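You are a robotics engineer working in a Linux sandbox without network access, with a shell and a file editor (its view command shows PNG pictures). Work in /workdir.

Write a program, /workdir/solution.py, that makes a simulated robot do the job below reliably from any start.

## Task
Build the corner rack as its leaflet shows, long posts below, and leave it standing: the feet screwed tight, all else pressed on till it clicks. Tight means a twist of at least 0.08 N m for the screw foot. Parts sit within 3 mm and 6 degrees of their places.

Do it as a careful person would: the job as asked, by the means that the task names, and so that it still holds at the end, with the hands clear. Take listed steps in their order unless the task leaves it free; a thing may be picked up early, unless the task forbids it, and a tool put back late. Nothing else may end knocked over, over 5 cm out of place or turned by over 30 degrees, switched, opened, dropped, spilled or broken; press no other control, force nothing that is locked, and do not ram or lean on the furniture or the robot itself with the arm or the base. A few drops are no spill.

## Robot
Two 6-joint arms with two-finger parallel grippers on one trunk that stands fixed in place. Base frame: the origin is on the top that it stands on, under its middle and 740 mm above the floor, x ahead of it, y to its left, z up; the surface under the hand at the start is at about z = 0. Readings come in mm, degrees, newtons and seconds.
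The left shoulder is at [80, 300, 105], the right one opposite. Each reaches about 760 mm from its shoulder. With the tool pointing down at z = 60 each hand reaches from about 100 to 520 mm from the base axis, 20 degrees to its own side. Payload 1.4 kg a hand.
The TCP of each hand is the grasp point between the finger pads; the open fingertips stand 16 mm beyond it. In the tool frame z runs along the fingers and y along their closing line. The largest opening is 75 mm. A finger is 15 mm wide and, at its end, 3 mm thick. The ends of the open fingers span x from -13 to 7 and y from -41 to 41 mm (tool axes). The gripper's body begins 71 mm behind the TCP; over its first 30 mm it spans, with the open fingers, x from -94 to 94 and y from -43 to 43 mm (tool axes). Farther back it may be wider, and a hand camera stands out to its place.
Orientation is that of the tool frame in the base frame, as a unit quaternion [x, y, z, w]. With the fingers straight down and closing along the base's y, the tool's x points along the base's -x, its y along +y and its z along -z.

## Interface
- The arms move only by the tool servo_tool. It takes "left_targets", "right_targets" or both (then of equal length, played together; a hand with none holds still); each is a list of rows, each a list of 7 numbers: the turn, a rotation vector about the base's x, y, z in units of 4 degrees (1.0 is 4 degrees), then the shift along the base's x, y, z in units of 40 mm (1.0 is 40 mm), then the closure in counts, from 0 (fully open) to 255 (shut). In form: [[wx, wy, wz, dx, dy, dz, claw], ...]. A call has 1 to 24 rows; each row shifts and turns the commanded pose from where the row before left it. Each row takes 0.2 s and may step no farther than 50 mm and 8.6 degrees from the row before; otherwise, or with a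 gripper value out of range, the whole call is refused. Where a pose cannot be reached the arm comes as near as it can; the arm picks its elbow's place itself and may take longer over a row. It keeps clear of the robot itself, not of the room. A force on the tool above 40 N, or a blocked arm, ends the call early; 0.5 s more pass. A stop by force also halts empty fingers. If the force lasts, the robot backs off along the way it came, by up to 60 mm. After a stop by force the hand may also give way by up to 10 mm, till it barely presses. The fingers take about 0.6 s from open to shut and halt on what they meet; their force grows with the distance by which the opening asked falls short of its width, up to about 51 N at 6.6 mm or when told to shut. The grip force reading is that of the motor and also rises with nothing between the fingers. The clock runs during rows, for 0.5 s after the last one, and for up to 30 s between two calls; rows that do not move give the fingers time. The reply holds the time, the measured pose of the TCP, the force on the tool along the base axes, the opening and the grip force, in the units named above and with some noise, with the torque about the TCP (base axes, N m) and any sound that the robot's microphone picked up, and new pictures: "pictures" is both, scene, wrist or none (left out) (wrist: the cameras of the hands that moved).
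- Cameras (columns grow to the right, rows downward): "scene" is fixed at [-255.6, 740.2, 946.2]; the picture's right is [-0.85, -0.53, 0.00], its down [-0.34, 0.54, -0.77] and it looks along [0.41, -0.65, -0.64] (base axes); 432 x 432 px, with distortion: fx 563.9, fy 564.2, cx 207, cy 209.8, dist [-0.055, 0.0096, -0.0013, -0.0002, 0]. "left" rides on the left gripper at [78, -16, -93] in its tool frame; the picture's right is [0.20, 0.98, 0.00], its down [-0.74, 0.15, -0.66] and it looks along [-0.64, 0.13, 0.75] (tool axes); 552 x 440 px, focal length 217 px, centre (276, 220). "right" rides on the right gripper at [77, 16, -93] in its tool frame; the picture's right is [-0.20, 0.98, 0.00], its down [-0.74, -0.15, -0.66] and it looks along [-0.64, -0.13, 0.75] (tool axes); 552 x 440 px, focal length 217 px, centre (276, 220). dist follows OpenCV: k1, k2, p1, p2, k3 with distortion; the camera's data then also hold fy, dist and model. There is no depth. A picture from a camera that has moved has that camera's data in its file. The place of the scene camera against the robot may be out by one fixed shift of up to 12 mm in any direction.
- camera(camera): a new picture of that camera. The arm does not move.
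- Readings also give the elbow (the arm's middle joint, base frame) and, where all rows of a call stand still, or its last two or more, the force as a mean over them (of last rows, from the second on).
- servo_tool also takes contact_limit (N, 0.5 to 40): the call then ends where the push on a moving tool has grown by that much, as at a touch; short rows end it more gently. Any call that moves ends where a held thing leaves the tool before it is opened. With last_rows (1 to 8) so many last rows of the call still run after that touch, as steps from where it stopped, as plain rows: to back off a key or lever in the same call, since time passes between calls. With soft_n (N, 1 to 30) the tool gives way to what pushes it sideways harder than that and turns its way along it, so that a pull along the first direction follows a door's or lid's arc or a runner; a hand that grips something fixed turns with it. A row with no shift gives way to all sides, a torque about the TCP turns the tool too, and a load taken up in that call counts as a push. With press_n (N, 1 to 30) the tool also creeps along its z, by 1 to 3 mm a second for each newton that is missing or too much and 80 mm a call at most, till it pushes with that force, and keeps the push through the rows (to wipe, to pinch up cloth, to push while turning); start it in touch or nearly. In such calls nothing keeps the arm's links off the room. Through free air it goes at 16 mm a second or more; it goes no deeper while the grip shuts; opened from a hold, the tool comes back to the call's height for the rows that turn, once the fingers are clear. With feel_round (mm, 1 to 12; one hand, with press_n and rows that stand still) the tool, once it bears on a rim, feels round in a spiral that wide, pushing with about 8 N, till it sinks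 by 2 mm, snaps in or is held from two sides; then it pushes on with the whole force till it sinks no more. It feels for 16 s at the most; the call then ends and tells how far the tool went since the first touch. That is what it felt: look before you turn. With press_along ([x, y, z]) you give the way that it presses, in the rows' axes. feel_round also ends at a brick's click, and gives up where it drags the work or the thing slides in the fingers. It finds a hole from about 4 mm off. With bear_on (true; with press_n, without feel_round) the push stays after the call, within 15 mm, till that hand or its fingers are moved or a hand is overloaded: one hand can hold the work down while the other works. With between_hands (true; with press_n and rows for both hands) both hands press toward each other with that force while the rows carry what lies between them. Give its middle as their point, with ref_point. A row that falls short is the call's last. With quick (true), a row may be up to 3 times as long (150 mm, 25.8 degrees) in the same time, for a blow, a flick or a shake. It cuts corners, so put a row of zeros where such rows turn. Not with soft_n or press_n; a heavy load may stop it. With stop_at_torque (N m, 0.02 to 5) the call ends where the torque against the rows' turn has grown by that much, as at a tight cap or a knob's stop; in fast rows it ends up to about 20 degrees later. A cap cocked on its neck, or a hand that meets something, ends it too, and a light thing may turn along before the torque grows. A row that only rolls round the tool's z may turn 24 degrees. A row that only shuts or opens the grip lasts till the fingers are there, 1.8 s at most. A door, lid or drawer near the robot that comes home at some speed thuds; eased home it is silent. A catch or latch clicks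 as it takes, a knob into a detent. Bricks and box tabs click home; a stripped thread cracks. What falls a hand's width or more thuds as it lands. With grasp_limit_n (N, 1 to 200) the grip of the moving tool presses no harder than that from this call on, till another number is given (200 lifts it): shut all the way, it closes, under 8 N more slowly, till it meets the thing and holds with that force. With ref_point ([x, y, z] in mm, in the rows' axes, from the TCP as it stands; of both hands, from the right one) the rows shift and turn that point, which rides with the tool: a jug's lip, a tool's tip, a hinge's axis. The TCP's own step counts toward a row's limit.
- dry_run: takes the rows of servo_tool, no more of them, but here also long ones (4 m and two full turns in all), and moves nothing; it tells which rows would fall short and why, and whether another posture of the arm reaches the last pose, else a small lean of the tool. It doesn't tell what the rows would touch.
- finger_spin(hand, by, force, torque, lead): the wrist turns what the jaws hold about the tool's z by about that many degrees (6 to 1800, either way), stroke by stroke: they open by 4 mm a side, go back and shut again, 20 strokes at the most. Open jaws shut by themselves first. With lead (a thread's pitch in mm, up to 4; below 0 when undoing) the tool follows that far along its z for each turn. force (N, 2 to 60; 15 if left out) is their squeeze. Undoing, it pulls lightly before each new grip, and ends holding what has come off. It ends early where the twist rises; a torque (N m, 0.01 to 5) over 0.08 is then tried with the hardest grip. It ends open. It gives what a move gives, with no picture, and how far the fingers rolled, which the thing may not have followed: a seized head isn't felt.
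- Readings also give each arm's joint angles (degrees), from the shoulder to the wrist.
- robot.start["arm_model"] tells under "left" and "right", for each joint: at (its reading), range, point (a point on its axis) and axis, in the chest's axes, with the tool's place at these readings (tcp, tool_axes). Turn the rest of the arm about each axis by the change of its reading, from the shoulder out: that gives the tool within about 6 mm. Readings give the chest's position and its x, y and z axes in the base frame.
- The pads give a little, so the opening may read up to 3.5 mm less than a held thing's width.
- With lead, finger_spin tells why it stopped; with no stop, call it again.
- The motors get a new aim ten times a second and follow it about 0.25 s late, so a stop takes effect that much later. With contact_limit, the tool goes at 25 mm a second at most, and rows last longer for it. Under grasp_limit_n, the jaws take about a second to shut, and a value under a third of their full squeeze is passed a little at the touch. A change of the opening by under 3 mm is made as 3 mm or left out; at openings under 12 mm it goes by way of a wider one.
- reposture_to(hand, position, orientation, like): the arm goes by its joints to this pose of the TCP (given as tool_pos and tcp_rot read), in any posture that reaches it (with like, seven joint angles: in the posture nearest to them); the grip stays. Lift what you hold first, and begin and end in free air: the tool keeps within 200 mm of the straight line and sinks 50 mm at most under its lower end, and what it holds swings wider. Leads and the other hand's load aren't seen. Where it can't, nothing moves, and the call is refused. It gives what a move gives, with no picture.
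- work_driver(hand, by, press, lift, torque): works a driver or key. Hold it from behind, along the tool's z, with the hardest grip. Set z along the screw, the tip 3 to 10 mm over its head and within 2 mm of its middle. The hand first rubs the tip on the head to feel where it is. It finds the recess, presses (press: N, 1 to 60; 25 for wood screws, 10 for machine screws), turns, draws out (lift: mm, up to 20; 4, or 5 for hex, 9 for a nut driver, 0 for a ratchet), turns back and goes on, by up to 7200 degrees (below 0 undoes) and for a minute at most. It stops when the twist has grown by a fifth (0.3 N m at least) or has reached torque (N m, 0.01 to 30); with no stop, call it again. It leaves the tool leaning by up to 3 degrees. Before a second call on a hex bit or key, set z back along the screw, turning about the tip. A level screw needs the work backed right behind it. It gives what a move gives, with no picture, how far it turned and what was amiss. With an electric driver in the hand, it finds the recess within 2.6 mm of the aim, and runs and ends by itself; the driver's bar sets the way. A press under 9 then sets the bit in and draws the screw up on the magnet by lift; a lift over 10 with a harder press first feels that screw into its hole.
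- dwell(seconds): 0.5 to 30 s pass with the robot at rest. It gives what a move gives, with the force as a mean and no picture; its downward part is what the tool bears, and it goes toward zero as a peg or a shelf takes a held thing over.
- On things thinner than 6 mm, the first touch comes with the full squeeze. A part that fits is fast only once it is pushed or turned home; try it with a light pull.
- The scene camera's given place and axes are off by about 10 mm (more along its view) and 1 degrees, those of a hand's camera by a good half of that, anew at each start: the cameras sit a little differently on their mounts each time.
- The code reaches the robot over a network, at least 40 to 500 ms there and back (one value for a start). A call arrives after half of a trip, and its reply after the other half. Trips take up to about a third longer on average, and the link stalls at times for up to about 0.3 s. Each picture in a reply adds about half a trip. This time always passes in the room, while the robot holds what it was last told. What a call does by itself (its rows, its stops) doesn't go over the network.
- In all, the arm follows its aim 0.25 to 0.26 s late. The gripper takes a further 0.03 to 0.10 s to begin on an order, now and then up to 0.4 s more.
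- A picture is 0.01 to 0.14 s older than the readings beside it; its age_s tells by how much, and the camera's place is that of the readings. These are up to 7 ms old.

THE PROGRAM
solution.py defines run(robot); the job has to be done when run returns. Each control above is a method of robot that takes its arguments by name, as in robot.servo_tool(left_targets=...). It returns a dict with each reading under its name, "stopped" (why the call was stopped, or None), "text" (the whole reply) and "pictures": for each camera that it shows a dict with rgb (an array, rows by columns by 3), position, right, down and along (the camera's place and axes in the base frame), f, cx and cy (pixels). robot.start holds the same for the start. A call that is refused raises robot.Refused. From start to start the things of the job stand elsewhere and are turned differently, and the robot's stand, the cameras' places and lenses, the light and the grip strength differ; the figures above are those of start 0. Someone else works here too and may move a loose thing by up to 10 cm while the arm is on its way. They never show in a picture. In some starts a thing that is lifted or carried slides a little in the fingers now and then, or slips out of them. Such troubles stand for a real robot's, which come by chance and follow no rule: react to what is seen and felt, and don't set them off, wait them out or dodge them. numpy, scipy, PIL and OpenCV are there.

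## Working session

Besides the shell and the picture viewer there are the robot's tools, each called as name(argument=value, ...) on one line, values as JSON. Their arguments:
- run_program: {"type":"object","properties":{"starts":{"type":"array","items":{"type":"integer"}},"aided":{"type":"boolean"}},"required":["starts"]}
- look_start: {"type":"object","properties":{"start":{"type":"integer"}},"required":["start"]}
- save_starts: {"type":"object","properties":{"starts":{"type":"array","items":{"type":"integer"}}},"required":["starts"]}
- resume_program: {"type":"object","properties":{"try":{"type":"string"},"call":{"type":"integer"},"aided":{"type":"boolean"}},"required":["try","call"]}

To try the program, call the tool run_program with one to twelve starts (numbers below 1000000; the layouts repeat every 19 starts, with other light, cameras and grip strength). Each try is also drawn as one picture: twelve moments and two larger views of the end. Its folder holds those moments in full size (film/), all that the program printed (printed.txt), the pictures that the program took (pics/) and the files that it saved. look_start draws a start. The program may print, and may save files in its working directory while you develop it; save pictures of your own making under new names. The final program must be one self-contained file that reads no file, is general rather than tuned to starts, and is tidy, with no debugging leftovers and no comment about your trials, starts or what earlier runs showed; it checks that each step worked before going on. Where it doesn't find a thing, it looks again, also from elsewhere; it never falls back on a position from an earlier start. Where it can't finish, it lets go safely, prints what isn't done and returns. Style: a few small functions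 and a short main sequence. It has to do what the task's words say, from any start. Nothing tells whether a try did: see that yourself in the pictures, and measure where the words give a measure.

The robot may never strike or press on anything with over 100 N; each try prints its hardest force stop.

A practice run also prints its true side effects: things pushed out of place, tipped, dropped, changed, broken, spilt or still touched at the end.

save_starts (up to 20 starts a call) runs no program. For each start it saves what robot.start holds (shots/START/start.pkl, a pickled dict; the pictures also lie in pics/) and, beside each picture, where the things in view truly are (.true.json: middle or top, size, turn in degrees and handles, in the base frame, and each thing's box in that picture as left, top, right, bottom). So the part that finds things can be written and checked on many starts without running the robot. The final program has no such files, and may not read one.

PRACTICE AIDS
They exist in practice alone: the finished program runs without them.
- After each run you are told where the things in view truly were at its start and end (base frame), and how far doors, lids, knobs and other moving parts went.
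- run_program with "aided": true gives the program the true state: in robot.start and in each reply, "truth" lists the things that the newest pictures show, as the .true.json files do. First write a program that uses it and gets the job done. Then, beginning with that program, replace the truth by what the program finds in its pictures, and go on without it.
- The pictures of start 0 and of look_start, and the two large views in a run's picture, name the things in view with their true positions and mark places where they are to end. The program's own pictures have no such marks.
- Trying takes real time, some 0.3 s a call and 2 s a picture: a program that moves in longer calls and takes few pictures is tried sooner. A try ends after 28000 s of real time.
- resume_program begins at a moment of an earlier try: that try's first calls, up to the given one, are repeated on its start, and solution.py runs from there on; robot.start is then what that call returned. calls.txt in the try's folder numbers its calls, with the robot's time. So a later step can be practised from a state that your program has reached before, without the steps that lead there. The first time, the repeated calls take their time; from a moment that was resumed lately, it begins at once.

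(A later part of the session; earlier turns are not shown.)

```bash
cd /workdir && cat src/g_plan.py src/h_stock.py
```

```text
# ---------------------------------------------------------------- planning

MARGIN, BACK = 16.0, 36.0  # the clearance kept on the way, and the length of a straight approach
SPARE, RISE = 14.0, 28.0  # how much wider than a part the fingers open, and how far it is lifted straight up
SHUT, BLADE, TIP = 4.0, 1.0, (-1, 0, 17)  # the openings of fingers that press on something or push it along, and their tip
NUDGE, PUSHES = 8, (18, 23, 31)  # newtons with which a part is eased into its socket, and pushed till it clicks
SLACK = 2.5  # the mm and degrees by which a part in the hand may eat into the margins that were planned for it
SPINS = turn(2, np.arange(0, 360, 15))


class Scene:
    """The parts of the job and the fixed things around them."""

    def __init__(self, arms):
        self.arms, self.link, self.parts, self.fixtures, self.setbacks = arms, arms[0].link, [], [], 0

    def add(self, name, shape, T, carrier=None):
        self.parts.append(Part(name, shape, T))
        self.parts[-1].hand_to(carrier)
        return self.parts[-1]

    def named(self, name):
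        return [part for part in self.parts if part.name == name]

    def loose(self, name):
        return [part for part in self.named(name) if not part.fitted]

    def the(self, name):
        return self.named(name)[0]

    def held(self, arm):
        return next((part for part in self.parts if part.carrier is arm), None)

    def seated(self, tray, seat):
        """The part that sits at a seat of a tray, if any."""
        return next((p for p in self.parts if p.fitted and p.carrier is tray and norm(gap(p.seat, seat, p.shape.middle)[3:]) < 1), None)

    def things(self, *left_out):
        """Shapes and poses of the parts, without those that ride on the given parts or arms."""
        return [(p.shape, p.pose) for p in self.parts if not p.lost and not any(map(p.rides_on, left_out))]

    def riding(self, carrier, poses):
        """Shapes and poses of what rides on a part or an arm, were that at the given poses."""
        return [(p.shape, poses @ inv(carrier.pose) @ p.pose) for p in self.parts if p.rides_on(carrier)]

    def besides(self, *parts):
        return [(p.shape, p.pose) for p in self.parts if not p.lost and p not in parts]

    def obstacles(self, arm, *left_out):
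        other = arm.other
        return self.things(arm, *left_out) + self.fixtures + [TABLE] + other.body(other.reading, other.opening)

    @contextlib.contextmanager
    def imagined(self):
        """Lets the parts be moved about in thought, and puts them back."""
        saved = [dict(vars(part)) for part in self.parts]
        try:
            yield
        finally:
            for part, state in zip(self.parts, saved):
                vars(part).update(state)

    def room_for(self, part, poses):
        """The clearance of a part from all else on the table, at each of some poses."""
        return clearances(self.riding(part, poses), self.things(part) + self.fixtures).min(0)

    def free(self, arm, readings):
        """The clearance of an arm and its load at each of some readings."""
        load = self.riding(arm, arm.model.true_pose(readings))
        return arm_clearances(arm.body(readings, arm.opening) + load, self.obstacles(arm)).min(0)


def clearances(moving, obstacles):
    """For each obstacle and each pose of the moving shapes, the distance between them, up to FAR."""
    result = np.full((len(obstacles), *moving[0][1].shape[:-2]), FAR)
    if len(moving[0][1]) > 400:
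        return np.hstack([clearances([(s, T[k:k + 400]) for s, T in moving], obstacles) for k in range(0, len(moving[0][1]), 400)])
    for shape, poses in moving:
        centres, points = spot(poses, shape.middle), None
        for row, (obstacle, T) in zip(result, obstacles):
            back = inv(T)
            near = obstacle.distance(place(back, centres), -np.inf) < shape.reach + FAR
            if near.any():
                points = place(poses, shape.skin) if points is None else points
                pads = shape.pads if obstacle.reach < 700 else 0  # a wall has no corner to poke between the points
                row[near] = np.minimum(row[near], (obstacle.distance(place(back, points[near])) - pads).min(-1))
    return result


def arm_clearances(body, obstacles):
    """The clearances of an arm's body from the obstacles, and last that of its hand from its own upper arm."""
    upper_arm, back = body[0][0], inv(body[0][1])
    return np.vstack([clearances(body[1:], obstacles), clearances([(s, back @ T) for s, T in body[4:]], [(upper_arm, np.eye(4))])])


def route(arm, start, goal, free, margins):
    """Postures to pass through, the goal included, on which `free` keeps one of some margins; None if none are found."""
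    ends = np.array([start, goal])
    end_points, end_free = arm.model.true_pose(ends)[:, :3, 3], free(ends)

    def clear(readings, margin):
        away = norm(arm.model.true_pose(readings)[:, None, :3, 3] - end_points)
        return free(readings) >= np.minimum((end_free - 2 + margin * away / 100).min(1), margin)

    def passable(a, b, margin):
        line = joint_line(a, b, 10)
        return all(clear(line[k::3], margin).all() for k in range(min(3, len(line))))

    def length(a, b):
        return norm((a - b) * [1, 1, 0.8, 0.5, 0.5, 0.3])

    if passable(*ends, MARGIN):
        return [goal]
    trees = [[[end]] for end in ends]
    for margin, spread in itertools.product(margins, (1, 2, 0.4, 3)):
        vias = start + np.clip(RANDOM.uniform(-0.4, 1.4, (150, 1)), 0, 1) * (goal - start)
        vias += spread * (RANDOM.normal(size=(150, 6)) * [6, 8, 8, 10, 8, 10] + [0, -10, 0, -3, 0, 0])
        vias = vias[arm.model.room(vias) > 3]
        vias = vias[clear(vias, margin)]
        for via in vias[np.argsort(length(vias, start) + length(vias, goal))][:30]:
            nearby = [tree[:1] + sorted(tree[1:], key=lambda path: length(path[-1], via))[:1] for tree in trees]
            joined = [next((path for path in paths if passable(path[-1], via, margin)), None) for paths in nearby]
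            if all(joined):
                return [*joined[0][1:], via, *joined[1][::-1]]
            for tree, path in zip(trees, joined):
                tree += [path + [via]] if path else []
    return None


class Grips(collections.namedtuple("Grips", "tool style width opening")):
    """Ways to hold a part: the tool's pose in its frame, a cost, the width between the pads and the opening before."""

    @classmethod
    def of(cls, tools, styles, widths, spare=SPARE):
        return cls(np.array(tools), *np.broadcast_arrays(np.zeros(len(tools)) + styles, widths, widths + spare))

    def only(self, chosen):
        return Grips(*(field[chosen] for field in self))


@functools.cache
def grips_for(shape):
    if shape in (TRAY, TOP_TRAY):
        holds = [(side_wall(s, 7.75, 15, [along])[0], 45 * s, abs(along - 52) / 25) for s in (1, -1) for along in (38, 52, 68, 88)]
        holds += [(arc(SIDE + 8.2, 15, [a])[0], a + 90, 0.3 + abs(a) / 12) for a in ((-12, 0, 12) if shape is TOP_TRAY else (-24, -12, 0, 12, 24))]
        ways = [(tool_at(p, along + flip, tilt) @ shift(z=-8), cost + abs(tilt) / 80)
                for p, along, cost in holds for flip in (0, 180) for tilt in (-12, 0, 12, 24, 34, 44)]
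        width = 2.5
    elif shape is RAIL:
        x, bend = RAIL_SOCKETS[0, 0], norm(RAIL_SOCKETS[0])
        ways = [(shift(-x) @ turn(2, a) @ shift(bend, 0, 44.2) @ turn(1, side) @ tool_at((0, 0, 0), 90 + flip, tilt) @ shift(z=-14),
                 abs(a) / 25 + abs(side) / 90 + abs(tilt) / 60)
                for a in (-12, 0, 12) for side in range(-105, 106, 15) for flip in (0, 180) for tilt in (-15, 0, 15, 30, 42)]
        width = 6.4
    else:
        height, depths, width = {FOOT: (22, [12], 27.2), FINIAL: (21, [11], 21.0)}.get(shape, (2 * shape.half[2] - 14, [4, 12], 14.0))
        ways = [(tool_at((0, 0, height + 3 * abs(np.sin(np.radians(2 * tilt)))), 0, tilt) @ shift(z=-depth), abs(tilt) / 70 + depth / 40)
                for tilt in (-100, -90, -80, -70, -60, -52, -25, -12, 0, 10, 20, 28, 36, 44, 64, 72, 80, 90, 100) for depth in depths]
    grips = Grips.of(*zip(*ways), width)
    return grips.only(clearances(fingers_at(grips.tool, grips.opening), [(shape, np.eye(4))])[0] > 1)


def leaning_tools(count):
    """Random turns of the tool that point more down than sideways."""
    return tool_at((0, 0, 0), RANDOM.uniform(0, 360, count), 48 * RANDOM.random(count) ** 0.7, RANDOM.uniform(0, 360, count))


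def rough_grips(part):
    """Ways to lift a small part from any side, good enough to lay it down elsewhere."""
    count = 60000 if part.shape in (FOOT, FINIAL) else 9000
    tools, spare = leaning_tools(count), RANDOM.choice([5.5, 5.5, 9, SPARE], count)
    pieces = [place(part.pose, piece) for piece in part.shape.pieces]
    corners = np.vstack(pieces)
    if part.shape in (FOOT, FINIAL):
        across = tools[:, :3, 1].astype("f4") @ corners.T.astype("f4")
        a, b = corners[across.argmin(1)], corners[across.argmax(1)]
    else:
        rods = np.array([piece.reshape(2, -1, 3).mean(1) for piece in pieces])[RANDOM.integers(len(pieces), size=count)]
        along = rods[:, 1] - rods[:, 0]
        tools[:, :3, 1] = unit(np.cross(tools[:, :3, 2], along))
        tools[:, :3, 0] = np.cross(tools[:, :3, 1], tools[:, :3, 2])
        middle = rods[:, 0] + along * RANDOM.uniform(0.15, 0.85, (count, 1))
        a, b = [middle + tools[:, :3, 1] * grips_for(part.shape).width[0] / 2 * s for s in (-1, 1)]
    skew, width, rake = np.abs(np.einsum("ni,nij->jn", b - a, tools[:, :3, :3]))
    tools[:, :3, 3] = (a + b) / 2
    tools = tools @ shift(1 + RANDOM.uniform(-1, 1, count) * np.maximum(3.5 - skew / 2, 0), 0, rake / 2 - TIP[2])
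    lowest = place(tools, box((-8, 6), [0], [TIP[2]]))[..., 2].min(1) - np.abs(tools[:, 2, 1]) * ((width + spare) / 2 + 3)
    bite, slant = np.minimum((lowest - corners[:, 2].min() - 0.5) / -tools[:, 2, 2], 6), np.hypot(skew, rake) / width
    style = 3 / np.maximum(bite, 1) + 2 * slant + 8 / spare + norm((a + b) / 2 - part.middle) / 30 - 1
    grips = Grips.of(inv(part.pose) @ tools @ shift(z=bite), style, width, spare).only((bite > 1.5) & (skew < 10) & (slant < 0.5))
    return grips.only(clearances(fingers_at(grips.tool, grips.opening), [(part.shape, np.eye(4))])[0] > 2)


def equals(shape):
    """The turns that leave a part as it is."""
    if shape in (LONG_POST, SHORT_POST):
        return np.vstack([SPINS, SPINS @ shift(z=2 * shape.half[2]) @ turn(0, 180)])
    return SPINS if shape in (FOOT, FINIAL) else np.eye(4)[None]


def station_costs(arm, tools, opening, obstacles, slack=0.0):
    """How awkward it is to bring the hand to each pose along its fingers and to rise from it; inf if impossible."""
    costs, first, opening = np.zeros(len(tools)), None, np.broadcast_to(opening, len(tools))
    for share, before, after in ((1, 0, 0), (0.3, 0, BACK / 2), (0.3, 0, BACK), (0.3, RISE, 0)):
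        possible = np.flatnonzero(np.isfinite(costs))
        readings = arm.model.reading_for(shift(z=before) @ tools[possible] @ shift(z=-after))
        first = readings if first is None else first
        room = np.where(np.abs(readings - first[possible]).max(-1) < 40, arm.model.room(readings) + slack, 0)
        costs[possible] += np.where(room > 2.5, 2 * share / np.maximum(room, 1), np.inf)
        readings, possible = readings[room > 2.5], possible[room > 2.5]
        if len(possible):
            clear = arm_clearances(arm.body(readings, opening[possible]), obstacles) + slack
            costs[possible] += share * np.where(clear > 0.2, 6 / (np.abs(clear) + 2) - 6 / (FAR + 2), np.inf).sum(0)
    return costs + sum(15 * (norm((first - end) * [1, 1, 1, 0.3, 0.3, 0.2]) < 25) for end in arm.dead_ends)


def grip_costs(arm, grips, poses, obstacles):
    """The costs of gripping or letting go a part at each of some poses (rows) in each way (columns)."""
    tools = poses[:, None] @ grips.tool
    return station_costs(arm, tools.reshape(-1, 4, 4), np.tile(grips.opening, len(poses)), obstacles).reshape(tools.shape[:2])


def push_costs(arm, tools, costs):
    """What a firm push down at some tool poses adds to their costs; inf if the arm may not aim that far."""
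    possible, result = np.isfinite(costs), np.full(costs.shape, np.inf)
    if possible.any():
        strain = arm.strain(tools[possible], -PUSHES[1] * UP, TIP)
        aims = arm.model.reading_for(tools[possible]) + strain
        allowed = (joint_room(aims) > 0.5) & (arm_clearances(arm.body(aims, 20), MOUNTS).min(0) > 3)
        result[possible] = np.where(allowed, np.abs(strain).max(-1) / 20, np.inf)
    return result


def best_ways(arm, grips, T, obstacles, count=40):
    """The cheapest ways to grip or let go a part at a pose, with what each costs there."""
    costs = grip_costs(arm, grips, T[None], obstacles)[0] + grips.style
    return grips._replace(style=costs).only(np.argsort(costs)[:min(count, np.isfinite(costs).sum())])


def has_way_in(arm, T, grip, obstacles):
    """Whether there is a roomy way from an arm's parking place to a grip on a part at T."""
    def free(readings):
        return arm_clearances(arm.body(readings, grip.opening), obstacles).min(0)

    return route(arm, polar(arm, *PARKED), arm.model.reading_for(T @ grip.tool @ shift(z=-BACK)), free, [0.8 * MARGIN]) is not None


class Errand:
    """Bringing a part to a goal with one arm, past the obstacles as they stand now."""

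    def __init__(self, scene, arm, part, goal, grips=None):
        self.arm, self.part, self.obstacles, self.ways = arm, part, scene.obstacles(arm, part), equals(part.shape)
        grips = grips or grips_for(part.shape)
        costs = grip_costs(arm, grips, goal @ self.ways, self.obstacles) + grips.style
        costs = (costs + (push_costs(arm, (goal @ self.ways)[:, None] @ grips.tool, costs) if part.shape.tint is BRASS else 0)).min(0)
        costs += RANDOM.uniform(0, 2 * scene.setbacks, len(costs))  # after a setback another grip gets its chance
        self.grips = grips._replace(style=costs).only(np.isfinite(costs))
        self.cost, self.grip = self.plan(part.pose)

    def plan(self, T):
        """The cost and the best grip, if the part lay at T."""
        costs = grip_costs(self.arm, self.grips, T @ self.ways, self.obstacles) + self.grips.style
        if not np.isfinite(costs).any():
            return np.inf, None
        way, grip = np.unravel_index(costs.argmin(), costs.shape)
        return costs.min(), self.grips.only(grip)._replace(tool=self.ways[way] @ self.grips.tool[grip])

    def sure_cost(self, T):
        """The cost if the part lay at T, with the way there checked."""
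        cost, grip = self.plan(T)
        return cost if grip and has_way_in(self.arm, T, grip, self.obstacles) else np.inf


def errands_for(scene, parts, goal, grips=None):
    """The ways to bring one of some parts to a goal, cheapest first."""
    errands = [Errand(scene, arm, part, goal, grips) for part in parts for arm in scene.arms]
    return sorted(errands, key=lambda errand: (errand.cost, norm(errand.part.middle - errand.arm.base)))


def tips_at(tools, points, opening):
    """Tool poses, turned as given, that have the lowest corner of the fingertips at the level of points and their middle over them."""
    tips = place(tools, box((-8, 6), (-3 - opening / 2, 3 + opening / 2), [TIP[2]]))
    return shift(*(points - np.c_[tips.mean(1)[:, :2], tips[..., 2].min(1)]).T) @ tools


def touches(arm, points, tilts):
    """Tool poses that set the nearly shut fingertips on any of some points, from various sides."""
    k, toward, tilt, roll = grid(range(len(points)), [-25, 0, 25], tilts, [-90, -45, 0, 45, 90])
    return tips_at(tool_at((0, 0, 0), heading(points[k] - arm.base) + toward, tilt, roll), points[k], SHUT)


def choose_views(scene, arm, points, count, apart_from=()):
    """Readings from which an arm's camera sees the points well, each from another direction."""
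    centre, number = points.mean(0), 600
    toward = heading(centre - arm.base) + RANDOM.uniform(-45, 45, number)
    tools = tool_at((0, 0, 0), toward, RANDOM.uniform(-10, 55, number), RANDOM.uniform(-110, 110, number))
    distance = RANDOM.uniform(170, 250, (number, 1)) + norm(points - centre).max() / 2
    tools[:, :3, 3] = centre - (tools @ arm.model.mount @ shift(*(distance * unit(np.array([0, -0.55, 1]))).T))[:, :3, 3]
    readings = arm.model.reading_for(tools)
    readings = readings[arm.model.room(readings) > 5][:120]
    views = [View(arm, q) for q in readings[scene.free(arm, readings) > FAR - 1][:50]] if len(readings) else []
    if not views:
        return []
    blockers, rays = scene.things() + arm.other.body(arm.other.reading, arm.other.opening), np.array([v.camera[:3, 3] - centre for v in views])
    worth = np.array([v.sees(points, blockers).mean() for v in views]) * unit(rays)[:, 2].clip(0.3, 0.7) ** 0.5 / norm(rays)
    chosen, taken = [], [unit(p - centre) for p in apart_from]
    for _ in range(count):
        novelty = np.min([norm(np.cross(unit(rays), ray)) for ray in taken], axis=0) if taken else 1
        best = np.argmax(worth * (novelty + 0.1))
        chosen, taken = chosen + [views[best].reading], taken + [unit(rays[best])]
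    return chosen


# ---------------------------------------------------------------- keeping track of the parts

def look_over(scene, shots, near):
    """New pictures of the spots of the table that too few pictures show, those near a given point first."""
    spots = np.stack(grid(np.arange(10, 600, 20), np.arange(-570, 250, 20), [10.0]), 1)
    spots[BLOCK.distance(place(inv(scene.the("block").pose), spots)) < 0, 2] += BLOCK_TOP
    spots = spots[np.min([shape.distance(place(inv(T), spots)) for shape, T in scene.things() + scene.fixtures], 0) > 6]
    counts = sum((s.sees(spots, scene.things()) & (norm(spots - s.camera[:3, 3]) < 380) for s in shots), np.zeros(len(spots)))
    poor, added = spots[counts < 4], []
    for _ in range(3):
        if len(poor) == 0:
            break
        patches = norm(poor[:, None] - poor) < 75
        patch = patches[np.argmax(patches.sum(1) / (100 + norm(poor - near)) ** 2)]
        arm = min(scene.arms, key=lambda a: norm(poor[patch].mean(0) - a.base))
        for reading in choose_views(scene, arm, poor[patch], 3):
            travel(scene, arm, reading)
            added.append(arm.look())
        park(scene, arm)
        poor = poor[~patch]
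    return added


def find_small_parts(scene, shots):
    """Finds lost parts by their colour."""
    for tint in (BRASS, BLACK):
        lost = sorted((p for p in scene.parts if p.lost and p.shape.tint is tint), key=lambda p: p.shape is RAIL)
        if lost:
            top = 120 if any("post" in p.name for p in lost) else 62
            cloud = Cloud(shots, tint, (-10, -590, 1), (610, 260, top), scene.things() + scene.fixtures)
        for part in lost * 2:
            fit = part.lost and find_loose(part.shape, cloud, scene.things())
            if fit:
                part.carrier, part.offset, part.lost = None, rested(part.shape, fit.pose), False
                cloud.remove(part.shape, part.pose)


def find_tray(tray, shots):
    """Finds a lost tray by its holes."""
    fits = [trays_in(shot, tray.middle[2] if tray.fitted else 15).get(tray.name.split()[0]) for shot in shots]
    if any(fits):
        tray.shift_to(max(filter(None, fits), key=lambda fit: fit.hits).pose)
        tray.lost = False


def seek(scene, shots):
    """Finds the lost parts, looking again from elsewhere as long as one is missing."""
    new = shots
    for _ in range(5):
        for part in scene.parts:
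            if part.lost and "tray" in part.name:
                find_tray(part, new)
        find_small_parts(scene, shots)
        lost = [p for p in scene.parts if p.lost]
        print("   seek: lost", [p.name for p in lost], len(shots))  # DEV
        if not lost:
            return
        new = look_over(scene, shots, lost[0].middle)
        shots = shots + new
    raise Trouble(f"the {lost[0].name} is nowhere to be seen")


def take_stock(scene, near):
    """Looks at the things around a point again, and seeks those that are not where they were."""
    shots, block = look_over(scene, [], near), scene.the("block")
    for part in sorted(scene.parts, key=lambda p: -p.shape.reach):
        covered = any(p.carrier is part and p.fitted and "tray" in p.name for p in scene.parts)
        if part.lost or covered or part.carrier in scene.arms or part.fast and "tray" not in part.name:
            continue
        views = best_views(shots, part.shape, part.pose, scene.besides(part), 3)
        if len(views) < 3 or views[-1].sees(place(part.pose, part.shape.skin[::5]), scene.besides(part)).mean() < 0.5:
            continue
        fit = refit(scene, part, views, FLAT if part is block else ANY_WAY if part.fitted and not part.fast else RESTING)
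        print(f"   stock {part.name} q{fit.quality:.2f} h{fit.hits}", gap(fit.pose, part.pose, part.shape.middle)) if fit.quality < 0.55 else 0  # DEV
        if part is block:
            part.pose = max(fit, fit if fit.quality > 0.4 else find_block(shots), key=lambda f: f.hits).pose
        elif fit.quality < 0.4:
            part.lost, part.seat = True, part.seat if part.fast else None
        else:
            part.shift_to(fit.pose if part.carrier else rested(part.shape, fit.pose))
            if part.fitted and part.shape is not FOOT and norm(gap(part.offset, part.seat, part.shape.middle)[3:]) > 9:
                part.seat = None
    seek(scene, shots)


def first_stock(link):
    """Surveys the table, calibrates the arms and finds all parts."""
    for arm in link.arms:
        arm.follow([polar(arm, *RAISED)])
    left, right = shots = [survey(arm) for arm in link.arms]
    sightings = [Sighting(name, shot, fit) for shot in left + right for name, fit in trays_in(shot).items()]
    trays = calibrate(link.arms, sightings, [fingertip_pixels(own) for own in shots])
    for shot in left + right:
        shot.locate()
    scene = Scene(link.arms)
    scene.fixtures = find_fixtures(left + right, trays)
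    for name, shape in (("grey", TRAY), ("pink", TRAY), ("white", TOP_TRAY)):
        scene.add(f"{name} tray", shape, trays.get(name, shift(300))).lost = name not in trays
    block = scene.add("block", BLOCK, find_block(right).pose)
    for name, shape, z in (("foot", FOOT, 9), ("short post", SHORT_POST, 5), ("long post", LONG_POST, 5)):
        for y in BLOCK_COLUMNS:
            scene.add(name, shape, block.pose @ shift(BLOCK_ROWS[name], y, z), block)
    for name, shape in [("guard rail", RAIL)] + [("finial", FINIAL)] * 3:
        scene.add(name, shape, block.pose).lost = True
    seek(scene, left + right)
    return scene
```

```bash
cd /workdir && cat src/d_find.py src/i_feet.py; cat t10.py
```

```text
# ---------------------------------------------------------------- finding the block and the small parts

RANDOM = np.random.default_rng(0)
VOXEL = 3.0
FLAT, ANY_WAY = [0.2, 0.2, 4, 5, 5, 0.3], [6, 6, 6, 4, 4, 4]  # how far a pose may be out: its turns, then its shifts


def top_view(shots, xs, ys, z):
    """Tones against the table's on a level, as the median of the pictures that show each point."""
    points = np.stack(grid(xs, ys, [z]), 1)
    tones = np.ma.masked_all((len(shots), len(points), 3), "f4")
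    for layer, shot in zip(tones, shots):
        seen = shot.sees(points)
        layer[seen] = sample(shot.tones, shot.project(points[seen])) - shot.arm.table_tone
    return np.vstack([np.ma.median(row, axis=0).filled(0) for row in np.array_split(tones, 10, 1)]).reshape(len(xs), len(ys), 3)


def look_up(volume, low, points):
    """A voxel volume's values at points; zero outside it."""
    cells = np.rint((points - low) / VOXEL).astype(int)
    inside = ((cells >= 0) & (cells < volume.shape)).all(-1)
    return volume[tuple(np.moveaxis(cells * inside[..., None], -1, 0))] * inside


def climb(score, poses, freedom, keep=120):
    """Improves the best of many poses by random steps. Returns them best first, with their scores."""
    poses = poses[np.argsort(-np.concatenate([score(chunk) for chunk in np.array_split(poses, 20)]))[:keep]]
    for size in np.geomspace(8, 1, 14):
        steps = RANDOM.normal(size=(16 * len(poses), 6)) * freedom * size
        steps[:len(poses)] = 0
        tried = np.tile(poses, (16, 1, 1))
        tried[:, :3, :3] = Rotation.from_rotvec(steps[:, :3], degrees=True).as_matrix() @ tried[:, :3, :3]
        tried[:, :3, 3] += steps[:, 3:]
        scores = score(tried).reshape(16, -1)
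        poses = tried.reshape(16, -1, 4, 4)[scores.argmax(0), np.arange(len(poses))]
    order = np.argsort(-scores.max(0))
    return poses[order], scores.max(0)[order]


def find_block(shots):
    """The fit of the block: a rectangle that is browner than the table around it and dark at its holes."""
    low = np.array([40.0, -660, 0])
    tones = top_view(shots, np.arange(low[0], 660, VOXEL), np.arange(low[1], 100, VOXEL), BLOCK_TOP)[:, :, None]
    brown, dark = np.clip(tones @ [0.75, -1, 0], 0, 0.25), np.clip(gaussian_filter(tones @ BLACK, 1.5), 0.3, 1)
    inner, outer = [BLOCK.edges[:320:3, :3] * [1 + d / 142, 1 + d / 84, 0] for d in (-7, 9)]
    holes = np.stack(grid(list(BLOCK_ROWS.values()), BLOCK_COLUMNS, [0]), 1)

    def score(poses):
        contrast = look_up(brown, low, place(poses, inner)) - look_up(brown, low, place(poses, outer))
        return contrast.mean(-1) + 0.3 * look_up(dark, low, place(poses, holes)).mean(-1)

    x, y, yaw = grid(np.arange(180, 520, 12), np.arange(-540, -100, 12), np.arange(0, 360, 6))
    best = climb(score, shift(x, y) @ turn(2, yaw), [0, 0, 0.4, 1, 1, 0])[0][0]
    return Fit(BLOCK, best, best_views(shots, BLOCK, best, (), 6), FLAT, spans=(6, 5, 4, 3, 2, 1.5))


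def tinted(shot, tint):
    """The pixels of a part's colour, with its highlights filled in."""
    mask = (shot.tones - shot.arm.table_tone) @ tint > (0.22 if tint is BRASS else 0.6)
    return cv2.erode(cv2.dilate(mask.astype("u1"), np.ones((7, 7))), np.ones((5, 5)))


def silhouette(shot, shape, T):
    """The pixels that a shape covers, and a few more around."""
    mask = np.zeros(SIZE[::-1], "u1")
    for piece in shape.pieces:
        cv2.fillConvexPoly(mask, cv2.convexHull(np.clip(shot.project(place(T, piece)), -3000, 3000).astype("i4")), 1)
    return cv2.dilate(mask, np.ones((11, 11)))


def on_mask(shot, mask, points):
    return np.concatenate([look_up(mask.T, 0, shot.project(chunk) * VOXEL) > 0 for chunk in np.array_split(points, 20)])


class Cloud:
    """The voxels of a region that have a colour in the pictures that show them, known things left out."""

    def __init__(self, shots, tint, low, high, known):
        axes = [np.arange(a, b, VOXEL) for a, b in zip(low, high)]
        points, self.shots, self.low, self.size = np.stack(grid(*axes), 1), shots, np.array(low), list(map(len, axes))
        masks = [(s, tinted(s, tint)) for s in shots]
        self.likely = sum(on_mask(*mask, points).astype("u1") for mask in masks) >= 2
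        self.points = points[self.likely]
        self.votes = np.array([on_mask(*mask, self.points) for mask in masks])
        self.seen = np.array([s.sees(self.points, known) for s in shots])
        for shape, T in known:
            if shape.tint is tint:
                self.remove(shape, T)

    def remove(self, shape, T):
        self.seen &= ~np.array([on_mask(s, silhouette(s, shape, T), self.points) for s in self.shots])

    def search(self, shape):
        """Distinct poses at which a shape fills the cloud, best first."""
        share = np.clip(2 * (self.votes & self.seen).sum(0) / (self.seen.sum(0) + 1.0) - 0.7, 0, 1)
        if (share > 0.3).sum() < 10:
            return []
        volume, count = np.zeros(self.size), 40000
        volume.ravel()[self.likely] = share
        core = shape.middle + RANDOM.uniform(-1, 1, (8000, 3)) * shape.half
        core, volume = core[shape.distance(core) < -1.5][:60], gaussian_filter(volume, 0.7)
        yaw, tilt = RANDOM.uniform(0, 360, (2, count))
        poses = shift(*RANDOM.choice(self.points[share > 0.3], count).T) @ turn(2, yaw) @ turn(1, tilt)
        poses, scores = climb(lambda T: look_up(volume, self.low, place(T, core - shape.middle)).mean(-1),
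                              poses @ shift(*(shape.middle - RANDOM.choice(core, count)).T), [2, 2, 2, 0.6, 0.6, 0.6])
        found = []
        for T in poses[scores > 0.15] @ shift(*-shape.middle):
            if all(shape.distance(place(inv(other) @ T, core)).mean() > 1 for other in found):
                found.append(T)
        return found[:4]


def rested(shape, T):
    """A pose in which a small part nearly lies on the table, made to lie there on its nearest broad side."""
    corners = np.vstack(shape.pieces)
    if shape.tint is None or shape is RAIL and lean(T) < 30 or place(T, corners)[:, 2].min() > 3.5:
        return T
    hull = ConvexHull(corners)
    a, b, c = corners[hull.simplices.T]
    areas = norm(np.cross(b - a, c - a))
    sides = hull.equations[areas > areas.max() / 8, :3] @ T[:3, :3].T
    down = sides[sides[:, 2].argmin()]
    T = nudge(T, np.r_[np.degrees(np.cross(down, -UP)) * (down[2] < -0.99), 0, 0, 0], shape.middle)
    return shift(z=-place(T, corners)[:, 2].min()) @ T


def best_views(shots, shape, T, blockers, count):
    """The pictures that show the most of a part, and largest."""
    points = place(T, shape.skin[::len(shape.skin) // 30 + 1])
    worth = [s.sees(points, blockers).mean() / norm(s.camera[:3, 3] - points.mean(0)) for s in shots]
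    return [shots[k] for k in np.argsort(worth)[::-1][:count]]


def find_loose(shape, cloud, blockers):
    """The fit of the best match of a shape in a cloud, or None."""
    fits = []
    for T in cloud.search(shape):
        views, guesses, doubt = best_views(cloud.shots, shape, T, blockers, 4), [T], ANY_WAY
        if shape in (FOOT, FINIAL):
            ways = [np.eye(4), turn(0, 180), *turn(2, np.arange(0, 360, 30)) @ turn(1, 90)]
            guesses = [rested(shape, shift(*spot(T, shape.middle)) @ way @ shift(*-shape.middle)) for way in ways]
            doubt = [1, 1, 15, 4, 4, 3]
        fit = max((Fit(shape, guess, views, doubt, blockers, (4, 3, 2, 1.5)) for guess in guesses), key=lambda f: f.quality)
        fits.append(Fit(shape, fit.pose, views, doubt, blockers))
        if fits[-1].quality > 0.62:
            break
    resting = [f for f in fits if clearances([(shape, f.pose[None])], blockers + [TABLE]).min() < 6]
    return max((f for f in resting if f.quality > 0.42 and f.hits > 40), key=lambda f: f.quality, default=None)


def solid(corners):
    return Shape([corners], 500), np.eye(4)


TABLE = solid(box((-300, 900), (-900, 900), (-100, 0)))
MOUNTS = [solid(corners) for y in (-300, 300)  # the arms' bases, as the robot itself keeps clear of them
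          for corners in (box((-40, 103), (y - 107, y + 107), (0, 62)), barrel((55, 0), (55, 150), centre=(60, y)))]


def find_fixtures(shots, trays):
    """The wall on the right, the leaflet, the ground of the kit beyond the trays and the robot's stand."""
    xs, ys = np.arange(80, 640, 2.0), np.arange(-660, 120, 2.0)
    pale = top_view(shots, xs, ys, 0) @ BRASS < -0.1
    table_edge = ys[(pale[xs < 200].mean(0) > 0.5) & (ys < -430)].max(initial=-660)
    foot = xs[(pale[:, np.abs(ys + 140) < 100].mean(1) > 0.7) & (xs > 520)].min(initial=620) - 3
    sheet = ys[(pale[np.abs(xs - foot - 12) < 6].mean(0) < 0.5) & (ys < -140)].max(initial=-660) - 4
    kit = max(place(T, TRAY.skin)[:, 1].max() for T in trays.values()) + 25
    return [solid(box((-300, 900), (-900, table_edge), (0, 900))),
            solid(np.vstack([box((foot, 760), (sheet, 700), [0]), box((foot + 165, 760), (sheet, 700), [330])])),
            solid(box((130, 700), (kit, 700), (0, 60))), solid(barrel((55, 0), (55, 700))), *MOUNTS]


# ---------------------------------------------------------------- screwing the feet in

FOOT_GRIP, FOOT_PUSH, HOLD_DOWN = 13, 3.0, 10.0  # newtons; the light grip slips on a tight foot before its thread can strip
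FREE_TURNS, MOST_TURNS, TIGHT = 2000, 3400, 0.14  # degrees; N m on top of the twist of a running foot
HOLD_POINTS = np.array([[30, 0, 0], [55, 0, 0], [55, 30, 0], [55, -30, 0], [78, 0, 0], [78, 28, 0], [78, -28, 0], [78, 55, 0], [78, -55, 0]])
TOOL_OVER_TRAY, ROLLS = 23.0, np.arange(-105, 106, 15)


def socket_tool(arm, tray, socket, height, roll):
    """The tool upright over a socket of the tray that lies upside down."""
    point = spot(tray, [*socket, -height])
    return tool_at(point, heading(point - arm.base), 0, roll)


def plan_screwing(scene, arm, tray, T, socket):
    """Cost, rolls of a stroke and the other hand's pose for screwing a foot into the tray if it lay at T."""
    obstacles = scene.things(tray, arm) + scene.riding(tray, T) + scene.fixtures + [TABLE]
    tools = socket_tool(arm, T, socket, TOOL_OVER_TRAY, ROLLS)
    free = np.isfinite(station_costs(arm, tools, 42, obstacles))
    points = HOLD_POINTS[norm(HOLD_POINTS[:, :2] - socket) > 60]
    holds = touches(arm.other, place(T, points), [20, 30, 40, 48])
    costs = station_costs(arm.other, shift(z=6) @ holds, SHUT, obstacles)
    costs += np.abs(arm.other.strain(holds, HOLD_DOWN * UP, TIP)).max(-1) / 10
    holds, costs = holds[np.isfinite(costs)], costs[np.isfinite(costs)]
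    best = np.inf, None, None
    if free.any() and len(holds):
        holder, apart = arm.other.body(arm.other.model.reading_for(holds), SHUT), np.zeros((len(ROLLS), len(holds)))
        for k in np.flatnonzero(free):
            readings = arm.model.reading_for(np.array([tools[k], shift(z=BACK) @ tools[k]]))
            apart[k] = clearances(holder, [pair for q in readings for pair in arm.body(q, 42)]).min(0)
        for first, last in itertools.combinations(range(len(ROLLS)), 2):
            least = apart[first:last + 1].min(0)
            total = np.where(least > 10, costs + 25 / (np.abs(least) + 1) + 30 / (last - first), np.inf)
            if last - first > 3 and total.min() < best[0]:
                best = total.min(), ROLLS[first:last + 1], holds[total.argmin()]
    return best


def hover_over(scene, arm, tray, tool):
    """Brings the nearly shut fingertips over a pose on a tray. Returns that pose as the tray is seen from there."""
    tool = inv(tray.pose) @ tool
    arm.open_to(SHUT)
    travel(scene, arm, arm.model.reading_for(shift(z=RISE) @ tray.pose @ tool))
    measure(scene, tray, [arm.look()], FLAT)
    return tray.pose @ tool


def twist(arm, tools):
    """Turns the gripped foot through these poses, bearing on it. Returns the twist that the wrist feels then."""
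    arm.follow(arm.leaning(tools, -FOOT_PUSH * UP), quick=True)
    return arm.read("ft_torque")[2]


def regrip(scene, arm, tray, socket, rolls, height, look):
    """Opens the fingers, turns them back through the rolls and shuts them lightly."""
    arm.claw = claw_for(42)
    arm.follow([arm.aim, arm.aim, *arm.model.reading_for(socket_tool(arm, tray.pose, socket, height, rolls))], 6, quick=True)
    if look:
        measure(scene, tray, [arm.look()], FLAT)
    arm.claw = 255
    arm.follow([arm.model.reading_for(socket_tool(arm, tray.pose, socket, height, rolls[-1]))], rest=5, grasp_limit_n=FOOT_GRIP)


def screw_tight(scene, arm, foot, rolls):
    """Turns the gripped foot in, stroke by stroke; near the thread's end in short steps, till the twist rises twice running."""
    tray, socket, running, was_tight = foot.carrier, foot.seat[:2, 3], [0.05], False
    height, droop = arm.pose[2, 3] - tray.pose[2, 3], 0.0
    for stroke in itertools.count(1):
        tools = socket_tool(arm, tray.pose, socket, height, rolls)
        k, tight = np.clip((FREE_TURNS - foot.turned) // 15, 0, len(rolls) - 1), False
        if k:
            running.append(twist(arm, tools[1:k + 1]))
        while k + 1 < len(rolls) and not tight:
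            k += 1
            tight = twist(arm, tools[k:k + 1]) > np.median(running) + TIGHT
        foot.turned += 15 * k
        print("      stroke", foot.turned, k, arm.read("ft_torque")[2], round(droop, 1), arm.pose[:3, 3] - tools[0, :3, 3]) if arm.read("ft_torque")[2] > 0.14 else 0  # DEV
        foot.offset = foot.seat @ shift(z=PEG * max(1 - foot.turned / FREE_TURNS, 0))
        if tight and was_tight and k < 5:
            return
        if foot.turned > MOST_TURNS:
            foot.seat, foot.turned = None, 0
            raise Trouble("a foot does not come tight")
        height, was_tight = TOOL_OVER_TRAY + droop, tight
        regrip(scene, arm, tray, socket, rolls[k::-1], height, tight or stroke % 3 == 0)
        droop = np.clip(droop + 0.4 * (TOOL_OVER_TRAY + tray.pose[2, 3] - arm.pose[2, 3]), -4, 8)


def foot_grips(scene):
    """Ways to hold the tray by a foot that is screwed in."""
    tools = tool_at((0, 0, 22), 0, np.array([-12, 0, 10, 20])) @ shift(z=-10)
    tools = [foot.offset @ spin @ tool for foot in scene.named("foot") if foot.fast for spin in SPINS[::2] for tool in tools]
    return Grips.of(tools, 0, grips_for(FOOT).width[0])


def handy_spots(socket):
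    """Poses of the upturned tray with a socket near the right arm and the rest toward the left one, handiest first."""
    x, y, toward = grid(np.arange(220, 421, 25), np.arange(-290, -89, 25), np.arange(45, 136, 15))
    spots = shift(x, y, TRAY_HEIGHT) @ turn(2, toward + heading(SOCKETS.mean(0) - socket)) @ turn(0, 180) @ shift(*-socket)
    return spots[np.argsort(np.hypot(x - 290, y + 210) + np.abs(toward - 90))]


def take_foot(scene, arm, tray, seat):
    """Picks up a foot by its head, from straight above; one that has fallen over is first stood on its peg."""
    upright = grips_for(FOOT).only(lean(grips_for(FOOT).tool) > 179)
    for _ in range(4):
        feet = [foot for foot in scene.loose("foot") if foot.carrier is tray] or scene.loose("foot")
        errand = min((Errand(scene, arm, foot, tray.pose @ seat, upright) for foot in feet), key=lambda e: e.cost)
        if errand.grip is not None:
            fetch(scene, arm, errand.part, errand.grip)
            return errand.part
        lay_ready(scene, [errand], [(TRAY, tray.pose)])
    raise Trouble("no foot can be taken from above")


def start_foot(scene, tray, seat, rolls, hold):
    """Fetches a foot and sets it on a socket of the tray, which the left hand holds down."""
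    holder, arm = scene.arms
    foot = scene.held(arm) or take_foot(scene, arm, tray, seat)
    hold_down(scene, holder, tray, hold)
    hover = socket_tool(arm, tray.pose, seat[:2, 3], foot.offset[2, 3] + RISE - PEG, rolls[0])
    travel(scene, arm, arm.model.reading_for(hover))
    check_hold(scene, arm, foot)
    measure(scene, tray, [arm.look()], FLAT)
    seat = seat @ turn(2, heading((inv(tray.pose @ seat) @ hover @ foot.offset)[:3, 0]))
    touch_down(arm, tray.pose @ seat @ inv(foot.offset), foot.offset[:3, 3])
    foot.fit(tray, seat)
    foot.offset = seat @ shift(z=PEG)
    return foot


def hold_down(scene, arm, tray, tool):
    tool = hover_over(scene, arm, tray, tool)
    arm.settle(shift(z=3) @ tool, 1.5)
    arm.follow([arm.leaning(tool, -HOLD_DOWN * UP, TIP)], 8)


def next_socket(scene, tray):
    """The seat to be done next, with its plan: one whose foot is started, or else the handiest empty one."""
    seats = shift(*SOCKETS.T, PEG) @ turn(0, 180)
    seats = [foot.seat for foot in scene.named("foot") if foot.fitted and not foot.fast] or [s for s in seats if not scene.seated(tray, s)]
    return min(((seat, *plan_screwing(scene, scene.arms[1], tray, tray.pose, seat[:2, 3])) for seat in seats), key=lambda plan: plan[1])


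def screw_foot(scene):
    """Screws a foot into a socket of the upturned grey tray."""
    tray, (holder, arm) = scene.the("grey tray"), scene.arms
    seat, cost, rolls, hold = next_socket(scene, tray)
    foot, socket = scene.seated(tray, seat), seat[:2, 3]
    if cost > 9 and any(part.fast for part in scene.parts):
        relocate(scene, tray, handy_spots(socket), lambda T: plan_screwing(scene, arm, tray, T, socket)[0], foot_grips(scene))
        cost, rolls, hold = plan_screwing(scene, arm, tray, tray.pose, socket)
    if hold is None:
        raise Trouble("the hands cannot get at a socket of the grey tray")
    if foot is None:
        foot = start_foot(scene, tray, seat, rolls, hold)
    else:
        hold_down(scene, holder, tray, hold)
        tool = socket_tool(arm, tray.pose, socket, TOOL_OVER_TRAY + 4, rolls[0])
        grasp(scene, arm, tray, foot.grip._replace(tool=inv(tray.pose) @ tool))
        arm.grip(FOOT_GRIP)
    screw_tight(scene, arm, foot, rolls)
    foot.fit(tray, foot.seat, fast=True)
from off import *
from PIL import Image
import lib
L=ld(53,122)
ks=[k for k in range(447,492) if L[k]['call']=='camera']; print(ks)
sc,shots,L=replay(53,122,1,ks[:9])
for a in sc.arms: pass
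tray=sc.the('grey tray'); tray.pose=shift(323,-74,15)@turn(2,heading(tray.pose[:3,0]))@turn(0,180)@shift(*-TRAY.middle)
find_tray(tray,shots)
foot=sc.loose('foot')[0]; foot.lost=True
T=shift(219,-193,28)@turn(0,180)
ims=[]
for s in shots:
    im=draw(s,[],sc=2,crop=(s.project(np.array([[219,-193,14.]]))[0],50)); m=s.rgb.copy(); 
    s2=Shot.__new__(Shot); s2.rgb=np.repeat(tinted(s,BLACK)[...,None]*255,3,2)
    ims.append(np.vstack([im,draw(s2,[],sc=2,crop=(s.project(np.array([[219,-193,14.]]))[0],50))]))
Image.fromarray(np.hstack(ims)).save('o.png')
cloud=Cloud(shots,BLACK,(-10,-590,1),(610,260,62),sc.things()+sc.fixtures)
for T2 in cloud.search(FOOT): print(spot(T2,FOOT.middle))
views=best_views(shots,FOOT,T,sc.things(),4); f=Fit(FOOT,T,views,[1,1,15,4,4,3],sc.things()); print(f.quality,f.hits)
f=find_loose(FOOT,cloud,sc.things()); print(f and (f.quality,f.hits,spot(f.pose,FOOT.middle)))
```

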